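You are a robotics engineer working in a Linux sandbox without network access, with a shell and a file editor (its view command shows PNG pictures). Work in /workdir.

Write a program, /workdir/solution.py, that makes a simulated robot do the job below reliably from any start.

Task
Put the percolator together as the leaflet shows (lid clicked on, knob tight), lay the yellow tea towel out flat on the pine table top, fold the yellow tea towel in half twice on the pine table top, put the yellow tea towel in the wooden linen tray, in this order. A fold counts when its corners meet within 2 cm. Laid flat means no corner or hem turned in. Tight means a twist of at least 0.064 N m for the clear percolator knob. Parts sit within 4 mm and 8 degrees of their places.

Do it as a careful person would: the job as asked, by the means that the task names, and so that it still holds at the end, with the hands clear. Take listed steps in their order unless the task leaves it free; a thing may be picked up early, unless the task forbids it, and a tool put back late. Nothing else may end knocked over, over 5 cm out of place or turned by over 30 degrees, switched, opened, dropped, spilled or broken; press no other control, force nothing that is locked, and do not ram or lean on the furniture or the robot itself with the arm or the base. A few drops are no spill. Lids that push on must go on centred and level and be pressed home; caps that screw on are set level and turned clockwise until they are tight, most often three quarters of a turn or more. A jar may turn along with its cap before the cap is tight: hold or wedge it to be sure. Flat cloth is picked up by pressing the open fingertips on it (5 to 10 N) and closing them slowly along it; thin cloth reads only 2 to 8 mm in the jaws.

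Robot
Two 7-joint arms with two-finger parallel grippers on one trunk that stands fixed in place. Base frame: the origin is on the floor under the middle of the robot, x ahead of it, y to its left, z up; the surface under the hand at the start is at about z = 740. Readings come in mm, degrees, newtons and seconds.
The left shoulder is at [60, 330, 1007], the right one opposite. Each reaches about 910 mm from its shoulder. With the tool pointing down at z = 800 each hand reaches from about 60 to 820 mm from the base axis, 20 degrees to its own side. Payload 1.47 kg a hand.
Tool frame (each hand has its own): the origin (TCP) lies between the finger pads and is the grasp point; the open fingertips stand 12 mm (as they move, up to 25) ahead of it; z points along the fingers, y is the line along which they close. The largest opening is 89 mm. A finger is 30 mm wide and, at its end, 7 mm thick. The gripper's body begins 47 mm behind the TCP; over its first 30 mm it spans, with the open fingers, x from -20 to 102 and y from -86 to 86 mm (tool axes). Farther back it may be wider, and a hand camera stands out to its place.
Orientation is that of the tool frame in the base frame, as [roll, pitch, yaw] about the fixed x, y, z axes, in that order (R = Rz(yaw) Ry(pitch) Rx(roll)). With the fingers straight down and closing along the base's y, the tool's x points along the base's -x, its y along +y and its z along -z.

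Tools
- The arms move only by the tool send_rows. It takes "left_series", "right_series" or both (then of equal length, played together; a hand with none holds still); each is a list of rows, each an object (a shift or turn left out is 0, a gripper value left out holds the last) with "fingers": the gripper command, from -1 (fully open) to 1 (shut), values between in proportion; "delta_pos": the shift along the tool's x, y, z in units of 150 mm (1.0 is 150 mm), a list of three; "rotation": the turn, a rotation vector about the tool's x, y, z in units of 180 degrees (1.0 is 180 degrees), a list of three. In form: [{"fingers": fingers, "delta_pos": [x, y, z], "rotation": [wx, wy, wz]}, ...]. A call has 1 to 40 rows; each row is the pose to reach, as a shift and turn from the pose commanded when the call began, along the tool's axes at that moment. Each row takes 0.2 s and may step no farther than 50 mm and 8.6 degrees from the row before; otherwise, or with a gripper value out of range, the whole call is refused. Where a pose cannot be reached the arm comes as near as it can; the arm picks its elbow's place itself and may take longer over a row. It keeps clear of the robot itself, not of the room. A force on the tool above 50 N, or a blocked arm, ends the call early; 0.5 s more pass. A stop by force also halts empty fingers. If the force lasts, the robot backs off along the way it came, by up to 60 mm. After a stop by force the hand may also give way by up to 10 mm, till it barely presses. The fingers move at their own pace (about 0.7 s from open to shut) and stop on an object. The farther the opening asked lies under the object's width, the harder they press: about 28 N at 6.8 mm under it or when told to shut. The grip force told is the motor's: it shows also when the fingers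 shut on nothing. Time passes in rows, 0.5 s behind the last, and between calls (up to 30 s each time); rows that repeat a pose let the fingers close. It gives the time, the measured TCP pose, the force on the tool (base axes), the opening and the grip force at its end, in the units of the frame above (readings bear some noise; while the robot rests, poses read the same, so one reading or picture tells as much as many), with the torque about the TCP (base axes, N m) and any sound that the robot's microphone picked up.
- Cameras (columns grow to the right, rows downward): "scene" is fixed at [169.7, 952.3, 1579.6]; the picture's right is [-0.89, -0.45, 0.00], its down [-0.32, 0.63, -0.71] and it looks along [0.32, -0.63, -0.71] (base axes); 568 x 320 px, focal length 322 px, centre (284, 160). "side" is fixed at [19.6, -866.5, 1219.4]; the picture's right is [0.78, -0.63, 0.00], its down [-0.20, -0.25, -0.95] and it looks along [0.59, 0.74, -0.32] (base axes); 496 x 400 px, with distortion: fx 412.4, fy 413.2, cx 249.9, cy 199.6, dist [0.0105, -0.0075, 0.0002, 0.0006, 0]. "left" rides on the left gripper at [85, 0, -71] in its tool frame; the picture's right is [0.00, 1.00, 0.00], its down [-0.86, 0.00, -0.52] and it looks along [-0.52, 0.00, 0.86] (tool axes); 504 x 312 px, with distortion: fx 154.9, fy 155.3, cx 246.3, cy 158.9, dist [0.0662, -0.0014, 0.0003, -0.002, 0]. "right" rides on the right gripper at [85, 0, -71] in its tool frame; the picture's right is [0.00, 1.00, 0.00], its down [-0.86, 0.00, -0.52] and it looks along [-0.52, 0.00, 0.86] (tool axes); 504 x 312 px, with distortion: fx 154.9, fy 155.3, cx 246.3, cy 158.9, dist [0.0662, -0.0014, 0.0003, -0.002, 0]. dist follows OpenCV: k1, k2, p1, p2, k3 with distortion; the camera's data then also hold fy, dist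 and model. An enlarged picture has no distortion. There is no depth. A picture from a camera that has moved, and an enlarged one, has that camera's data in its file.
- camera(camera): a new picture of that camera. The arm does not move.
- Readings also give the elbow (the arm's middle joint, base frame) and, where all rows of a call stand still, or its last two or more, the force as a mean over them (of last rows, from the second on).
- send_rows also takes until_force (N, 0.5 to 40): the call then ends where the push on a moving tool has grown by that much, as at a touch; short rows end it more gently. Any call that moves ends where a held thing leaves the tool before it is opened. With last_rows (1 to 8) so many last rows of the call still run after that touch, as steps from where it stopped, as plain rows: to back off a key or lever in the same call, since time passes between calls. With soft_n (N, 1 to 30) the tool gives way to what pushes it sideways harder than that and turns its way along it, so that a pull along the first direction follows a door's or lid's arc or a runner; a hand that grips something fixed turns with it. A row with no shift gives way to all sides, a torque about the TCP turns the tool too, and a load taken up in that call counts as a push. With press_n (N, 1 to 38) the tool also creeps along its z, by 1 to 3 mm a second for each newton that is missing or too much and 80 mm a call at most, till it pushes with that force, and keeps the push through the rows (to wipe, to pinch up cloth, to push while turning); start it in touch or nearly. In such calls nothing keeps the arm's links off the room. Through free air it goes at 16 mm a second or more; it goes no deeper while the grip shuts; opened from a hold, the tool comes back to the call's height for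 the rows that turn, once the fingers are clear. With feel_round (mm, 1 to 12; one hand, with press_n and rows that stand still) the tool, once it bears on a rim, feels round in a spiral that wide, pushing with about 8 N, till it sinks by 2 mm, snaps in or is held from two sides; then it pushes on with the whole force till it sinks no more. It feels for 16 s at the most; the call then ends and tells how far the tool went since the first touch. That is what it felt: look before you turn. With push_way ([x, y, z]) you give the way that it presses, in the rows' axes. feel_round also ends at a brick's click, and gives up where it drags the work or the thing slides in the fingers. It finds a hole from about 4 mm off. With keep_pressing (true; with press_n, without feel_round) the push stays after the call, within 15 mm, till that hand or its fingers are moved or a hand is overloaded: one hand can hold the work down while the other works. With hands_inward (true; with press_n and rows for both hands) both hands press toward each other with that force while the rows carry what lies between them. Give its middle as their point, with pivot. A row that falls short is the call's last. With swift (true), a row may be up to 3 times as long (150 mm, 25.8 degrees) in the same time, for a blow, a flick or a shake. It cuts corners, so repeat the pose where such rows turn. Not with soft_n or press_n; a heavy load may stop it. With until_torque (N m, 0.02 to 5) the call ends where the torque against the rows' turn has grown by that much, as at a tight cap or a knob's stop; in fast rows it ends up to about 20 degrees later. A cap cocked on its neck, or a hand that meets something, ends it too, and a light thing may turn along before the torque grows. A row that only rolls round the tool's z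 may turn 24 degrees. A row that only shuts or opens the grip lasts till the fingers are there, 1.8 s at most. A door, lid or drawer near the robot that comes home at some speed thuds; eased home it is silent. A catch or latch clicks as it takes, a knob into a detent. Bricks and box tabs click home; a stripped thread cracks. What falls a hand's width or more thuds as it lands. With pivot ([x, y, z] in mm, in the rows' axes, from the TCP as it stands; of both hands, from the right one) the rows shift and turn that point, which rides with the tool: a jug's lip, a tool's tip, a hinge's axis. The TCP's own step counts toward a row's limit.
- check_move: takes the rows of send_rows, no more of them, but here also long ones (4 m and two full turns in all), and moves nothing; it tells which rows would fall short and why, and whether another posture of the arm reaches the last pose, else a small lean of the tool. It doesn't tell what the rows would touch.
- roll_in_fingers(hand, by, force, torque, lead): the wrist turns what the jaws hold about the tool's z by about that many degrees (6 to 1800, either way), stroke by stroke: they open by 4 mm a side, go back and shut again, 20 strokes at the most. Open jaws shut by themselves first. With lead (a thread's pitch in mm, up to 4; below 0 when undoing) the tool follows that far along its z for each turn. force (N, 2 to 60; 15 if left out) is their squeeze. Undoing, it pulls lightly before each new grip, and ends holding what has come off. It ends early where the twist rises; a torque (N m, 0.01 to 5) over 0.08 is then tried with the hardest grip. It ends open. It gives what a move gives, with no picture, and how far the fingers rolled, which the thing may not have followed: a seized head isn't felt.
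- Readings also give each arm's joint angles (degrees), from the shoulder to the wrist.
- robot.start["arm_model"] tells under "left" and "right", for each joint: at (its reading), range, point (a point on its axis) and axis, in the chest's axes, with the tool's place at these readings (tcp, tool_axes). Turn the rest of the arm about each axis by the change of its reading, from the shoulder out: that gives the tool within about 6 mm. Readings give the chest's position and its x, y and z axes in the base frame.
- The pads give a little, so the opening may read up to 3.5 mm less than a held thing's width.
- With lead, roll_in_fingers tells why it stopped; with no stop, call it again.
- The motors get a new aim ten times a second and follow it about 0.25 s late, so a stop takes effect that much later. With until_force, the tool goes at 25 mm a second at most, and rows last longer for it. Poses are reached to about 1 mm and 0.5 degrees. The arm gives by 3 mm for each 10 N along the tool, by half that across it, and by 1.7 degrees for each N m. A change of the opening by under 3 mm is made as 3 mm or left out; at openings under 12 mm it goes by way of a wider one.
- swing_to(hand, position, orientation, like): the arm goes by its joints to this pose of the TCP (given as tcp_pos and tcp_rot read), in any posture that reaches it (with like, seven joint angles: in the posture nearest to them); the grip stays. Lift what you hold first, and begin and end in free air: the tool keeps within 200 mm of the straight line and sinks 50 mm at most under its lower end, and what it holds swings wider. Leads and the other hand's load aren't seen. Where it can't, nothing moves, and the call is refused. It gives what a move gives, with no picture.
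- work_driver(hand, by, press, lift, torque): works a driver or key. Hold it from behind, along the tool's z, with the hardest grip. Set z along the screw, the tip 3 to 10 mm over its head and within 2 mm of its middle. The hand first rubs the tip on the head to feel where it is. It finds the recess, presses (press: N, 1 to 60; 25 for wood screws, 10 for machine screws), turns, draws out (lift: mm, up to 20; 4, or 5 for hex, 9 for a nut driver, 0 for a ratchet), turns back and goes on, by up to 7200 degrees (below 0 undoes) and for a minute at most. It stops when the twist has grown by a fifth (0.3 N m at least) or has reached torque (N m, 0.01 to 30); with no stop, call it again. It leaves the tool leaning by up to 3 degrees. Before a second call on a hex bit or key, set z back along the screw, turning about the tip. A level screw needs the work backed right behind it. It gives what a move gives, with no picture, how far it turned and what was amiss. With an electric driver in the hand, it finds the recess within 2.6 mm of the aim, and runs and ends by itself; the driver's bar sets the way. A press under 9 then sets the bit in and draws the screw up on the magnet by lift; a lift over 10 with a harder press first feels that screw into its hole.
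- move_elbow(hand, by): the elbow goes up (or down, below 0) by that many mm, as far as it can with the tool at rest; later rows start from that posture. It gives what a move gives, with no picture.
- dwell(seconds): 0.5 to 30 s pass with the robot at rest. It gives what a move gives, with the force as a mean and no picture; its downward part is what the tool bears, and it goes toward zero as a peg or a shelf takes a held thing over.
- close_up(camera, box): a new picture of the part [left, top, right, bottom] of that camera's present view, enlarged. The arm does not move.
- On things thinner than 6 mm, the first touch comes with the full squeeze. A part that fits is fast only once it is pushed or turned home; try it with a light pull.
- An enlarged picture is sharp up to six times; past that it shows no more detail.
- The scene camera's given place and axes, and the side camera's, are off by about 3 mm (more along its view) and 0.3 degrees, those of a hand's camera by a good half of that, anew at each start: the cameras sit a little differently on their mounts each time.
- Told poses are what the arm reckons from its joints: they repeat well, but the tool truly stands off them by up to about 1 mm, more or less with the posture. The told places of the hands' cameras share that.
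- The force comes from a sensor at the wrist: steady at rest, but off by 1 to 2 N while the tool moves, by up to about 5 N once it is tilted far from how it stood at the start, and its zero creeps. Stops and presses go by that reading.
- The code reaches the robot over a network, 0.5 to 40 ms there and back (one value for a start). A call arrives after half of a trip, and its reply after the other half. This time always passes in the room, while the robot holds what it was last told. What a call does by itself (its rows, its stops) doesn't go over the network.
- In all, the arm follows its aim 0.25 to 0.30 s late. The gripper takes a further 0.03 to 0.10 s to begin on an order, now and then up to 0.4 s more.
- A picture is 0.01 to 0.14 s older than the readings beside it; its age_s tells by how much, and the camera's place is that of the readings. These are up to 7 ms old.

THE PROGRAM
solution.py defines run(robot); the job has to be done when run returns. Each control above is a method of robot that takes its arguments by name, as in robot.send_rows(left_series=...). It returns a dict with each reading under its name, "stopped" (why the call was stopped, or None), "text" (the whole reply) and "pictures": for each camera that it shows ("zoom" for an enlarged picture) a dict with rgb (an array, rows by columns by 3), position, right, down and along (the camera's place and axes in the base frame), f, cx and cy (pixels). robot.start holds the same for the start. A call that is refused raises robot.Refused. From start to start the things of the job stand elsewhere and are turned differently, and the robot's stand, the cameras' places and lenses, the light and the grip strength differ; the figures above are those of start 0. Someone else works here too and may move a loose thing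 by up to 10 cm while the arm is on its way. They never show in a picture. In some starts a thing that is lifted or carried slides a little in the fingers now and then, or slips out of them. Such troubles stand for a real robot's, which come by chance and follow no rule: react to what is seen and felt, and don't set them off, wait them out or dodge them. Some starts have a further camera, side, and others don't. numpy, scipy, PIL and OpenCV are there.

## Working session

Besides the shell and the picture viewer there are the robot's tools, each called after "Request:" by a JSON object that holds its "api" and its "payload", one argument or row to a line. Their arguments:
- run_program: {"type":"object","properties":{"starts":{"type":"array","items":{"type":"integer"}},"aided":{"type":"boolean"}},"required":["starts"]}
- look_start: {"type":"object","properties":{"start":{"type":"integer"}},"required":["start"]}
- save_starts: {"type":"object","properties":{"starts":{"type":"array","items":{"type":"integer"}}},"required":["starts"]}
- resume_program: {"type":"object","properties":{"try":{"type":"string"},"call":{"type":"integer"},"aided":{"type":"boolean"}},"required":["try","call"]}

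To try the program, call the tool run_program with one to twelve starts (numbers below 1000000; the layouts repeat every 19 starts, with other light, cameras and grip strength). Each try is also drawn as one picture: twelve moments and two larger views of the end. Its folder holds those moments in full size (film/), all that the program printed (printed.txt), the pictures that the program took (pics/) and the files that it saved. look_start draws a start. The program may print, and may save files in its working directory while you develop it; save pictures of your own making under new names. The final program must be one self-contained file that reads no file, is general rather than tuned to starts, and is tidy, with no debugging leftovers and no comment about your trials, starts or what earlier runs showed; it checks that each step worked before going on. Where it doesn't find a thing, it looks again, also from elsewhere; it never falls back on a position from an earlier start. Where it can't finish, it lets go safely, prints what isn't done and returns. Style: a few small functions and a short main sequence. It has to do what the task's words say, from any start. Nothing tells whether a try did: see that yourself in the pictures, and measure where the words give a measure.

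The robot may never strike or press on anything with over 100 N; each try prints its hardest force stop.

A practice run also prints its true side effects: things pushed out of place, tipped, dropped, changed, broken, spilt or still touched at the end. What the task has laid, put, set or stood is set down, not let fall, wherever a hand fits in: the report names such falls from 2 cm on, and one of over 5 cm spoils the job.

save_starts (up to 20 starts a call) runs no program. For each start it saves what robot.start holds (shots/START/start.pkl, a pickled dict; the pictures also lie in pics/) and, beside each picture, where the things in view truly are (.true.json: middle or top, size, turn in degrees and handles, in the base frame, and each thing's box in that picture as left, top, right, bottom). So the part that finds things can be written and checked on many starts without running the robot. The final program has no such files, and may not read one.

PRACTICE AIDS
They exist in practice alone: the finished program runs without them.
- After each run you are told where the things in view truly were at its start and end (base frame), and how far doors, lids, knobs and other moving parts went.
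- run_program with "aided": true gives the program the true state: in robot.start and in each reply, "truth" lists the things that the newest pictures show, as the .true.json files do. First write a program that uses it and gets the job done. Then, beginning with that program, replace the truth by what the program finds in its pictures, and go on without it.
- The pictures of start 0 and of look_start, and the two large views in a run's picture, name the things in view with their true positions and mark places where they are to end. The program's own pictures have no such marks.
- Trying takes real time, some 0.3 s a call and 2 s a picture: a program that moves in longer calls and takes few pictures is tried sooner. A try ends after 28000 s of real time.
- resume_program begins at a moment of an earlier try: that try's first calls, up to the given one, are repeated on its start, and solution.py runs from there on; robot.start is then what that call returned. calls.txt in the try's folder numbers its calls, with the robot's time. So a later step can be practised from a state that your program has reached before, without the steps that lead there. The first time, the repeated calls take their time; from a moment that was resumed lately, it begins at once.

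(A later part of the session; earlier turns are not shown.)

```bash
cd /workdir/dev; cat p3_parts_see.py p5_percolator.py
```

```text
# ---------------------------------------------------------------- seeing round parts

# A part's round edges: radius, height over its foot, and 1 where the pale side is the inner one.
RINGS = {"pot": [(40.9, 125, -1)],
         "stem": [(25.2, 1, 1)],
         "tip": [(2.85, 128, 1)],
         "basket": [(36.2, 40, 1), (33.5, 40, -1), (4.2, 40, -1)],
         "spreader": [(37.2, 2, 1), (4.2, 12, -1)],
         "lid": [(45.1, 8, 1), (11.75, 25, -1)],
         "knob": [(17.35, 19.4, 1)]}
RINGS.update({"lid on": RINGS["lid"], "lid's rim": RINGS["lid"][:1]})


def paleness(rgb):
    """Steel and glass are pale in all three colours; wood and the teal tray lack one."""
    return np.log(rgb.min(-1).astype(np.float32) + 25.0)


def ring_scores(views, rings, low, high, z, cell):
    """How well each place suits the foot of a part with these rings, from -1 to 1."""
    margin = int(50 / cell)
    total = 0.0
    for radius, height, sign in rings:
        plan = Plan(views, np.subtract(low, margin * cell), np.add(high, margin * cell), z + height, cell)
        slope = np.array(np.gradient(cv2.GaussianBlur(paleness(plan.rgb), (0, 0), 0.7)))
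        slope *= morph(plan.seen, cv2.MORPH_ERODE, 3) / (np.hypot(*slope) + 0.03)
        out = np.mgrid[-margin:margin + 1, -margin:margin + 1] * cell
        far = np.hypot(*out) + 1e-6
        band = np.exp(-0.5 * ((far - radius) / (0.6 * cell)) ** 2)
        total = total - sign * sum(cv2.filter2D(s, -1, o / far * band / band.sum()) for s, o in zip(slope, out))
    inner = np.s_[margin:-margin, margin:-margin]
    return plan.xy[inner], total[inner] / len(rings)


def best_places(views, rings, z, count=2):
    """The places on the table's left half that suit these rings best."""
    xy, scores = ring_scores(views, rings, (190, 20), (760, 640), z, 1.5)
    peaks = scores == ndimage.maximum_filter(scores, 25)
    return [np.r_[place, z] for place in xy[peaks][np.argsort(-scores[peaks])[:count]]]


def ring_edges(view, ring, foot, reach):
    """The rays through the sharpest change of tone along each spoke of a ring."""
    radius, height, sign = ring
    spokes = toward(np.arange(0, 360, 5 if radius > 6 else 15)).T
    radii = radius + np.linspace(-reach, reach, 41)
    points = foot + np.dstack([radii[:, None, None] * spokes, np.full((len(radii), len(spokes)), height)])
    tones = cv2.remap(view.rgb.min(-1).astype(np.float32), view.project(points).astype(np.float32), None,
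                      cv2.INTER_LINEAR, borderMode=cv2.BORDER_REPLICATE)
    change = -sign * ndimage.gaussian_filter1d(tones, 2.5, axis=0, order=1, mode="nearest")
    return points[change.argmax(0), np.arange(len(spokes))] - view.eye


def fit_rings(view, rings, near, reach=12.0, level=False, drops=(0.0,)):
    """The foot of a part near this place, and the share of its edges that bear it out.

    Unless its `level` is known, the size of the rings tells how far away it is."""
    maps = [ring_scores([view], rings, near[:2] - reach, near[:2] + reach, near[2] - drop, 0.8) for drop in drops]
    best = np.argmax([scores.max() for _, scores in maps])
    xy, scores = maps[best]
    foot = np.r_[xy.reshape(-1, 2)[scores.argmax()], near[2] - drops[best]]
    for width in (2.0, 1.2, 1.2):
        edges = [ring_edges(view, ring, foot, width) for ring in rings]

        def misses(guess):
            z = near[2] if level else guess[2]
            return np.concatenate([
                np.linalg.norm(view.eye[:2] + rays[:, :2] * (z + height - view.eye[2]) / rays[:, 2:] - guess[:2], axis=1)
                - radius for rays, (radius, height, _) in zip(edges, rings)])

        fit = least_squares(misses, foot, loss="cauchy", f_scale=0.25)
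        foot = np.r_[fit.x[:2], near[2] if level else fit.x[2]]
    return foot, float(np.mean(np.abs(fit.fun) < 0.45))


# ---------------------------------------------------------------- the percolator

# In the leaflet's order: width in the jaws, height of the fingertips over the part's foot,
# the part's own height, and the height of its foot over the table once it is set in.
PARTS = {"stem": (8.0, 85.0, 128.0, 4.0),
         "basket": (13.5, 12.0, 40.0, 74.0),
         "spreader": (16.0, 3.5, 12.0, 114.0),
         "lid": (32.0, 15.0, 25.0, 119.0),
         "knob": (40.0, 8.0, 29.0, 137.0)}
OVER_POT = TABLE + 200.0


class Percolator:
    """The left hand's work on the percolator."""

    def __init__(self, arms):
        self.arms = arms
        self.places = {}

    def upright(self, xy, z, wrist=150.0):
        return pose(xy, z, self.arms.yaw_for("left", xy, wrist))

    def measure(self, name, near, reach=12.0, level=False, drops=(0.0,)):
        radius, height, _ = RINGS[name][0]
        shown = np.concatenate([circle(near + [0, 0, height - drop], radius + reach) for drop in drops])
        foot, share = fit_rings(self.arms.picture("left", shown), RINGS[name], near, reach, level, drops)
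        log('   seen', name, foot, round(share, 2), 'near', near, [(t['centre'], t['tilt']) for t in self.arms.robot.seen if name in t['name']])  #DBG
        return foot, share

    def look_down(self, xy, height):
        """Bring the camera straight over a place."""
        goal = self.upright(xy, height)
        goal[:2] += 72.0 * toward(goal[3])
        self.arms.travel({"left": goal}, max(height, OVER_POT))

    def likely_places(self, name):
        """Where it was last seen, then the best matches in pictures from several sides."""
        if name in self.places:
            yield self.places[name]
        z = TABLE + {"pot": 0.0, "lid on": PARTS["lid"][3]}.get(name, 4.0)
        for stand in ((400, 330), (340, 180), (380, 500)):
            self.arms.travel({"left": self.upright(stand, TABLE + 440)}, OVER_POT + 100)
            views = [self.arms.picture("left", patch((x, stand[1] - 250), (x + 290, stand[1] + 250), z + 40))
                     for x in (450, 200)]
            for other in PARTS.keys() - self.places.keys() - {name}:
                self.places[other] = best_places(views, RINGS[other], TABLE + 4.0)[0]
            yield from best_places(views, RINGS[name], z)

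    def find(self, name, height=TABLE + 165):
        for near in self.likely_places(name):
            self.look_down(near, height)
            foot, share = self.measure(name, near, level=name == "knob")
            if share > 0.7 and abs(foot[2] - near[2]) < 10:
                self.places[name] = foot
                return foot
        raise Failed(f"the percolator's {name} was not found")

    def calibrate(self):
        """Learn how the camera sits on the hand, from the pot's rim seen from opposite sides."""
        pot, seen = self.find("pot", OVER_POT + 60), []
        for wrist in (-30.0, 150.0):
            self.arms.travel({"left": self.upright(pot, OVER_POT + 60, wrist)}, OVER_POT + 60)
            seen.append(self.measure("pot", pot))
        (first, share), (second, other_share) = seen
        shift = np.r_[(first - second)[:2] / 2, TABLE - (first + second)[2] / 2]
        if min(share, other_share) < 0.7 or norm(shift) > 12:
            raise Failed("the pot's rim was not seen clearly")
        self.arms.camera_shift["left"] += self.arms.axes("left").T @ shift
        self.places["pot"] = second + shift
        log('shift', self.arms.camera_shift['left'])  #DBG

    def pick(self, name):
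        """Grip a part; returns how far its foot hangs under the TCP."""
        arms, (width, tips, tall, _) = self.arms, PARTS[name]
        foot = self.find(name)
        hang = tips + fingertip(width)
        grip = self.upright(foot, foot[2] + hang)
        arms.travel({"left": raised(grip, tall - tips + 14)}, TABLE + 165, gap=width + 14)
        seen, share = self.measure(name, foot)
        if share < 0.5 or norm(seen - foot) > 7:
            raise Failed(f"the {name} is no longer where it was")
        arms.move({"left": grip}, speed=25, until_force=6)
        if arms.place("left")[2] < grip[2] + 4:
            arms.fingers(["left"], 0)
        say(arms, name + ' held', 'left')  #DBG
        self.check_hold(name)
        return arms.place("left")[2] - foot[2]

    def holds(self, name):
        return abs(self.arms.gap("left") - PARTS[name][0]) < 4

    def check_hold(self, name):
        if not self.holds(name):
            raise Failed(f"the percolator's {name} is not in the hand")

    def target(self, name, height):
        """The axis that the part has to go down on."""
        if name == "knob":
            self.places.setdefault("lid on", self.places["pot"] + [0, 0, PARTS["lid"][3]])
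            return self.find("lid on", height)
        pot = self.find("pot", height)
        if name in ("basket", "spreader"):
            return self.stem_tip(pot)
        return pot

    def stem_tip(self, pot):
        tip, share = self.measure("tip", np.r_[pot[:2], TABLE + PARTS["stem"][3]], reach=6.0, level=True)
        return tip if share > 0.6 else pot

    def lower(self, name, hang):
        """Carry the part over the pot and lower it to its seat; returns whether it got there."""
        arms, seat = self.arms, TABLE + PARTS[name][3]
        height = max(seat + 30, TABLE + 155) + hang
        axis = self.target(name, max(height, OVER_POT))
        self.check_hold(name)
        arms.travel({"left": self.upright(axis, height)}, height, speed=120)
        offset = np.array([0.0, 0.0, -hang])
        if name != "knob":
            foot, share = self.measure(name, arms.place("left") + offset, reach=7.0, drops=np.arange(-2.0, 32.0, 2.0))
            offset = foot - arms.place("left") if share > 0.5 else offset
        self.check_hold(name)
        home = self.upright(axis - offset, seat - offset[2])
        arms.move({"left": raised(home, height - home[2])})
        touched = arms.move({"left": raised(home, -4)}, speed=25, until_force=5)
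        say(arms, f'down {offset} high {arms.place("left")[2] - home[2]:.1f}', 'left')  #DBG
        if touched and arms.place("left")[2] > home[2] + 3.5 and name == "knob":
            arms.fingers(["left"], [0], press_n=8, feel_round=3)
        self.check_hold(name)
        return touched and arms.place("left")[2] < home[2] + (24 if name == "knob" else 3.5)

    def click_lid(self):
        for force in (14, 22, 30, 38):
            self.arms.fingers(["left"], [0] * 7, press_n=force)
            say(self.arms, f'pressed {force}', 'left')  #DBG
            if "snap" in str(self.arms.now.get("heard")):
                return

    def regrip_knob(self, stand):
        """Grip the knob afresh, a little toward the pot's first stand so that the pot does not wander."""
        arms, (width, tips, _, seat) = self.arms, PARTS["knob"]
        height = TABLE + seat + tips + 3 + fingertip(width)
        arms.fingers(["left"], width + 20)
        arms.move({"left": self.upright(self.places["lid on"], height)})
        axis, share = self.measure("lid's rim", self.places["lid on"], reach=8.0, level=True)
        axis = self.places["lid on"] = axis if share > 0.5 else self.places["lid on"]
        arms.move({"left": self.upright(axis + np.clip(0.4 * (stand - axis), -2.5, 2.5), height)})
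        arms.fingers(["left"], 0)
        self.check_hold("knob")

    def twist(self, angle, spin, press, **options):
        """Turn clockwise, pressing down so that the pot stays; returns the turn that was made."""
        arms = self.arms
        arms.fingers(["left"], [0, 0], press_n=press)
        yaw = arms.aim["left"][3]
        arms.move({"left": turned(arms.aim["left"], -angle)}, spin=spin, press_n=press, **options)
        say(arms, f'turn {arms.now["left_ft_torque"]}', 'left'); knob_truth(arms)  #DBG
        return yaw - arms.aim["left"][3]

    def is_tight(self):
        """Draw the knob on in small turns, and read the twist at rest."""
        for _ in range(4):
            self.twist(3.0, spin=8, press=22)
            if self.arms.now["left_ft_torque"][2] > 0.22:
                return True
        return False

    def screw_knob(self):
        total, stand = 0.0, self.places["lid on"]
        for _ in range(20):
            self.regrip_knob(stand)
            total += self.twist(75.0, spin=25, press=14, until_torque=0.14)
            if (self.arms.now["stopped"] or self.arms.now["left_ft_torque"][2] > 0.12) and self.is_tight():
                if total > 250:
                    return
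                total += self.twist(-30.0, spin=25, press=14)
        raise Failed("the percolator's knob did not get tight")

    def let_go(self, name):
        self.arms.fingers(["left"], PARTS[name][0] + 14)
        self.arms.move({"left": raised(self.arms.aim["left"], 45)}, speed=120)

    def put_back(self, name, hang):
        """Stand the part where it was taken from, if the hand still has it."""
        if self.holds(name):
            stand = self.upright(self.places[name], self.places[name][2] + hang)
            self.arms.travel({"left": raised(stand, 40)}, OVER_POT + 60)
            self.arms.move({"left": raised(stand, -4)}, speed=25, until_force=4)
        self.let_go(name)

    def is_home(self, name):
        pot, seat = self.places["pot"], TABLE + PARTS[name][3]
        self.look_down(pot, OVER_POT + 10)
        foot, share = self.measure("tip" if name == "stem" else name, np.r_[pot[:2], seat], level=name == "stem")
        return share > 0.6 and norm((foot - pot)[:2]) < 10 and abs(foot[2] - seat) < 4

    def fit(self, name):
        hang = self.pick(name)
        try:
            if not any(self.lower(name, hang) for _ in range(4)):
                raise Failed(f"the percolator's {name} does not go in")
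        except Failed:
            self.put_back(name, hang)
            raise
        if name == "lid":
            self.click_lid()
        if name != "knob":
            self.let_go(name)
            if not self.is_home(name):
                raise Failed(f"the percolator's {name} does not sit in its place")


def persist(step, *arguments, tries=4):
    """Do a step, and begin it anew where it fails."""
    for left in reversed(range(tries)):
        try:
            return step(*arguments)
        except Failed as trouble:
            log('TROUBLE', trouble)  #DBG
            if not left:
                raise


def assemble_percolator(arms):
    percolator = Percolator(arms)
    arms.swing("left", percolator.upright((400, 330), TABLE + 440))
    persist(percolator.calibrate)
    for name in PARTS:
        persist(percolator.fit, name)
    percolator.screw_knob()
    percolator.let_go("knob")
```

```bash
cd /workdir; ls | head -30; ls runs | tail -3; for d in runs/08[12]_start*; do echo "$(basename $d) $(grep -E 'box 220|P (smoothed|in|d) ' $d/log.txt | sed -E 's/^\[ *[0-9]+\] +//; s/box 220.5 173.0 sizes//; s/askew [0-9]+//; s/(<[0-9]+>).*/\1/; s/stray/s/; s/missing/m/; s/\.[0-9]*//g' | tail -n +2 | tr -s ' ' | tr '\n' ' ')"; done; grep -A3 -B1 'box 435' runs/081_start10/log.txt | grep -E 'box|true' | tail -6 | cut -c1-200
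```

```text
bl.sh
cl.sh
dev
ev.py
lg.sh
m0.png
m1.png
mk.sh
pics
runs
shots
solution.py
start0
truth_all.txt
082_start4
082_start5
082_start8
081_start1 P smoothed <14>  [ 5 -7 1 7] s 10 m 8 P in <13>  [ 5 -5 3 -6] s 4 m 2 
081_start10 
081_start11 
081_start15 P smoothed <15>  [ 2 -6 2 5] s 5 m 7 P in <15>  [ 4 -4 2 -7] s 4 m 4 
081_start16 
081_start2 P smoothed <18>  [-2 2 -1 2] s 7 m 8 P in <21>  [ 3 -4 -5 -1] s 4 m 7 
081_start3 P smoothed <17>  [ 1 -6 1 0] s 4 m 4 P in <20>  [ 0 -7 2 -4] s 3 m 3 
081_start5 P smoothed <18>  [-0 -4 -3 0] s 4 m 5 P in <20>  [ 1 -6 -3 -3] s 5 m 5 
081_start6 P smoothed <12>  [ 1 -0 -0 2] s 4 m 6 P in <15>  [ 7 -11 -4 12] s 6 m 10 
081_start7 P smoothed <10>  [ 3 -7 -3 6] s 5 m 8 P in <10>  [ 8 -8 -4 -0] s 4 m 6 
081_start8 P smoothed <12>  [ 3 -7 -1 8] s 3 m 5 P in <18>  [ 1 -3 0 -7 ] s 3 m 5 
081_start9 P smoothed <13>  [ 3 -7 1 8] s 7 m 5 P in <17>  [ 4 -5 2 -2] s 4 m 3 
082_start0 P smoothed <16>  [-0 -3 -0 -6] s 3 m 2 P in <19>  [11 -9 -5 5] s 14 m 17 P d <20> 
082_start10 P smoothed <24>  [ 5 -7 -5 5] s 7 m 8 P in <21>  [ 7 -11 -1 -1] s 9 m 6 P d <17> 
082_start11 P smoothed <16>  [-1 -3 -1 1] s 4 m 3 P in <20>  [ 3 -3 -6 -3] s 3 m 5 P d <13> 
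082_start13 
082_start16 P smoothed <9>  [ 2 -8 -1 10] s 4 m 6 P in <11>  [ 5 -3 -1 -3] s 4 m 6 P d <8> 
082_start17 
082_start18 
082_start2 P smoothed <17>  [-2 1 -1 7 ] s 3 m 5 P in <14>  [ 6 -10 -3 -5] s 3 m 3 P d <11> 
082_start3 P smoothed <21>  [ 0 -5 0 6] s 4 m 6 P in <22>  [ 2 -7 -0 -0] s 3 m 3 P d <18> 
082_start4 P smoothed <16>  [ 1 -6 2 4] s 9 m 6 P in <16>  [ 4 -8 -0 -7] s 3 m 2 P d <16> 
082_start5 P smoothed <14>  [-0 -2 -1 1] s 2 m 4 P in <28>  [16 -5 -6 9] s 12 m 17 P d <29> 
082_start8 P smoothed <22>  [ 0 -8 2 12] s 5 m 7 P in <13>  [ 8 -7 0 -6] s 5 m 5 P d <13> 
[  473]    box 435.0 340.0 sizes [-17.    4.2 -17.    4.2] askew 2 stray 109.2 missing 149.7
[  557]    box 435.0 340.0 sizes [  7.6 -41.2 -48.4   7. ] askew 11 stray 45.7 missing 12.9
[  634]    box 435.0 340.0 sizes [ 7.9 -5.2 -6.7 -7.9] askew 3 stray 10.3 missing 14.3
[  722]    box 435.0 340.0 sizes [  4.3 -12.6  -4.9  -6.4] askew 5 stray 12.6 missing 16.7
[  817]    box 435.0 340.0 sizes [  8.4 -11.9  -9.2 -41.7] askew 7 stray 19.1 missing 6.3
```

```bash
cd /workdir; grep -B3 'box 435' runs/081_start10/log.txt | grep -E 'box|true' | tail -6 | cut -c1-200; cat ev.py; python3 - <<'E'
import json,glob
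t=json.load(open(glob.glob('shots/0/pics/*scene.true.json')[0]))
t=t if isinstance(t,list) else t.get('things',t)
for k in t:
    if 'towel' in k['name']: print(k)
E
cat runs/082_start4/printed.txt | tail -5; ls runs/082_start4 | head -50 | tr '\n' ' '
```

```text
[  634]    true [[601, 97, 741], [600, -326, 756], [276, -346, 741], [287, 77, 756]] open 0.99 top 756.0
[  634]    box 435.0 340.0 sizes [ 7.9 -5.2 -6.7 -7.9] askew 3 stray 10.3 missing 14.3
[  722]    true [[631, 97, 741], [602, -324, 748], [271, -317, 741], [319, 99, 756]] open 0.98 top 756.0
[  722]    box 435.0 340.0 sizes [  4.3 -12.6  -4.9  -6.4] askew 5 stray 12.6 missing 16.7
[  816]    true [[316, 137, 750], [271, -297, 741], [606, -314, 745], [610, 81, 761]] open 0.91 top 761.0
[  817]    box 435.0 340.0 sizes [  8.4 -11.9  -9.2 -41.7] askew 7 stray 19.1 missing 6.3
#!/usr/bin/env python3
# ev.py RUN [thumb width] [starts] : one line of events per start + montage m0.png of the plans
import sys,glob,re,cv2,numpy as np
w=int(sys.argv[2]) if len(sys.argv)>2 else 270; rows=[]; per=1900//w
for d in sorted(glob.glob(f'runs/{sys.argv[1]}_start*')):
    s=d.split('start')[1]
    if len(sys.argv)>3 and s not in sys.argv[3].split(','): continue
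    o=[]
    for l in open(d+'/log.txt'):
        l=l[8:].strip()
        if l.startswith('shut'): o.append(l.split()[3]+re.search(r'gap (\S+)',l).group(1))
        elif l.startswith('LOOK'): o.append('|'+l[4:].replace(' area ',' ').replace(' hems ',' ').replace(', ',' ').replace(' []',''))
        elif l.startswith('box'): o.append('<'+re.sub(r'\.\d|sizes|askew|stray|missing','',l[12:]).replace('  ',' ').replace('  ',' ').replace('[ ','[').strip()+'>')
        elif l.startswith('true'):
            c=np.array(eval(l[5:l.index('open')])); s2=np.sort(np.linalg.norm(c[:,None,:2]-c[None,:,:2],axis=2),axis=1)
            if 'open True' in l: o.append('{open}')
        elif l.startswith('P '):
            w_=l.split(); c=np.array([[int(k) for k in p.split(',')] for p in w_[3:7]]) if len(w_)>6 else np.zeros((4,3),int)
            if w_[1] in ('s4','s8','s15','hang','laid','lay'): continue
            if w_[1]=='half':
                near=[int(np.argsort(np.linalg.norm(c-p,axis=1))[1]) for p in c]; o.append('half{'+' '.join('%d,%d'%tuple((c[i]-c[j])[:2]*(1 if c[i,2]>c[j,2] else -1)) for i,j in sorted(enumerate(near),key=lambda k:-c[k[0],1]) if i<j)+'}')
            else: c=c[np.argsort(c[:,2],kind='stable')]; o.append(w_[1]+w_[2]+'{'+' '.join('%d,%d,%d'%tuple(p-c[0]) for p in c[1:])+'}')
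        elif l.startswith('TRAY') or l.startswith('ROOM') or l.startswith('HEM'): pass
        elif l.startswith('WIDTH'): o.append('W'+'/'.join(l.split()[1:4]))
        elif l.startswith('LIFT'): o.append(l)
        elif l[:3].isupper() and l[:3].isalpha(): o.append(re.sub(' +',' ',re.sub(r'array|[(),]|q \[.*?\]|\.\d|stopped in row|send_rows','',l))[:150].replace('the towel ','').replace('TROUBLE is','!').replace('[ ','['))
    print('==',s,' '.join(o))
    ims=[]
    for f in sorted(glob.glob(d+'/p[0-9]*.png')):
        i=cv2.imread(f); k=min(w/i.shape[1],int(w*0.72)/i.shape[0],w/400); i=cv2.resize(i,None,fx=k,fy=k,interpolation=cv2.INTER_AREA)[:int(w*.72),:w]; i=cv2.copyMakeBorder(i,0,int(w*.72)-i.shape[0],0,w-i.shape[1],0,value=(70,70,70)); cv2.putText(i,s+':'+f.split('/')[-1][1:-4],(2,12),0,0.42,(0,0,0),1); ims.append(i)
    for k in range(0,len(ims),per): rows.append(np.hstack((ims[k:k+per]+[np.zeros_like(ims[0])]*per)[:per]))
if rows: cv2.imwrite('m0.png',np.vstack(rows))
{'name': 'yellow tea towel', 'centre': [495.0, 66.0, 764.0], 'corners': [[411.0, -12.0, 741.0], [576.0, -43.0, 741.0], [548.0, 146.0, 759.0], [444.0, 146.0, 743.0]], 'top_z': 828.0, 'own_corners': [[411.0, -12.0, 741.0], [472.0, 118.0, 741.0], [432.0, 136.0, 741.0], [576.0, -43.0, 741.0]], 'lies_open': 0.21, 'box': [286, 115, 339, 157]}
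calls.txt film film.png j06_lay_l.png j07_lay_r.png j09_lay_l.png j10_lay_r.png j12_lay_l.png j13_lay_r.png j15_lay_l.png j16_lay_r.png j18_lay_l.png j19_lay_r.png j21_lay_l.png j22_lay_r.png log.txt p01_.png p02_.png p03_.png p04_.png p05_.png p08_.png p11_.png p14_.png p17_.png p20_.png p23_.png p24_half.png p25_folded.png p26_.png p27_smoothed.png p28_.png p29_.png pics printed.txt q01_.npz q02_.npz q03_.npz q04_.npz q05_.npz q08_.npz q11_.npz q14_.npz q17_.npz q20_.npz q23_.npz q24_half.npz q25_folded.npz q26_.npz q27_smoothed.npz 
```

```bash
cd /workdir; grep -h LIFT runs/08[12]_start*/log.txt | cut -c14- | tr '\n' ';'; echo; grep -h "HEM" runs/082_start*/log.txt | cut -c9- | awk '{$1="";print}' | tr '\n' ';' | cut -c1-1500; cp -r dev dev_082
```

```text
7.5 7.5;8.5 7.2;7.2 9.7;5.3 8.5;8.0 8.7;4.4 9.2;13.2 6.0;6.7 6.7;5.3 7.6;7.7 7.3;5.3 7.2;7.3 7.3;4.4 11.3;4.8 7.2;4.4 7.1;9.0 7.7;4.0 5.1;4.3 7.7;
 1.13 [(44, 0), (45, 0)]; 1.16 [(45, 0), (45, 0)]; 1.14 [(45, 0), (45, 0)]; 1.13 [(45, 0), (45, 0)]; 1.09 [(70, 0), (45, 0)]; 1.07 [(44, 0), (45, 0)]; 1.17 [(45, 0), (45, 0)]; 1.05 [(44, 0), (45, 0)]; 1.17 [(45, 37), (45, 0)]; 0.92 [(45, 0), (44, 0)]; 0.9 [(45, 0), (49, 7)]; 0.76 [(45, 0), (44, 0)]; 0.86 [(44, 0), (45, 0)]; 1.02 [(44, 0), (45, 0)]; 1.1 [(45, 0), (44, 0)]; 1.15 [(45, 0), (45, 0)]; 1.08 [(44, 0), (45, 0)]; 1.03 [(70, 0), (45, 0)]; 0.97 [(70, 0), (45, 0)]; 0.94 [(70, 0), (45, 0)]; 0.84 [(44, 0), (45, 0)]; 0.9 [(44, 0), (45, 0)]; 1.02 [(46, 11), (45, 0)]; 0.73 [(70, 0), (45, 0)]; 0.98 [(70, 0), (45, 0)]; 1.05 [(44, 0), (45, 0)]; 0.96 [(44, 0), (45, 0)]; 0.56 [(44, 0), (44, 0)]; 1.03 [(45, 0), (44, 0)]; 1.14 [(45, 0), (45, 0)]; 1.17 [(45, 0), (45, 0)]; 1.17 [(45, 0), (45, 0)]; 1.04 [(44, 0), (45, 0)]; 1.15 [(45, 4), (45, 0)]; 0.87 [(45, 0), (44, 0)]; 0.96 [(45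, 0), (45, 0)]; 1.17 [(45, 0), (45, 0)]; 1.08 [(70, 0), (45, 0)]; 1.16 [(45, 0), (45, 0)]; 1.18 [(45, 0), (45, 0)]; 1.06 [(44, 0), (45, 0)]; 1.16 [(45, 0), (45, 0)]; 1.05 [(44, 0), (45, 0)]; 0.67 [(70, 0), (45, 0)];
```

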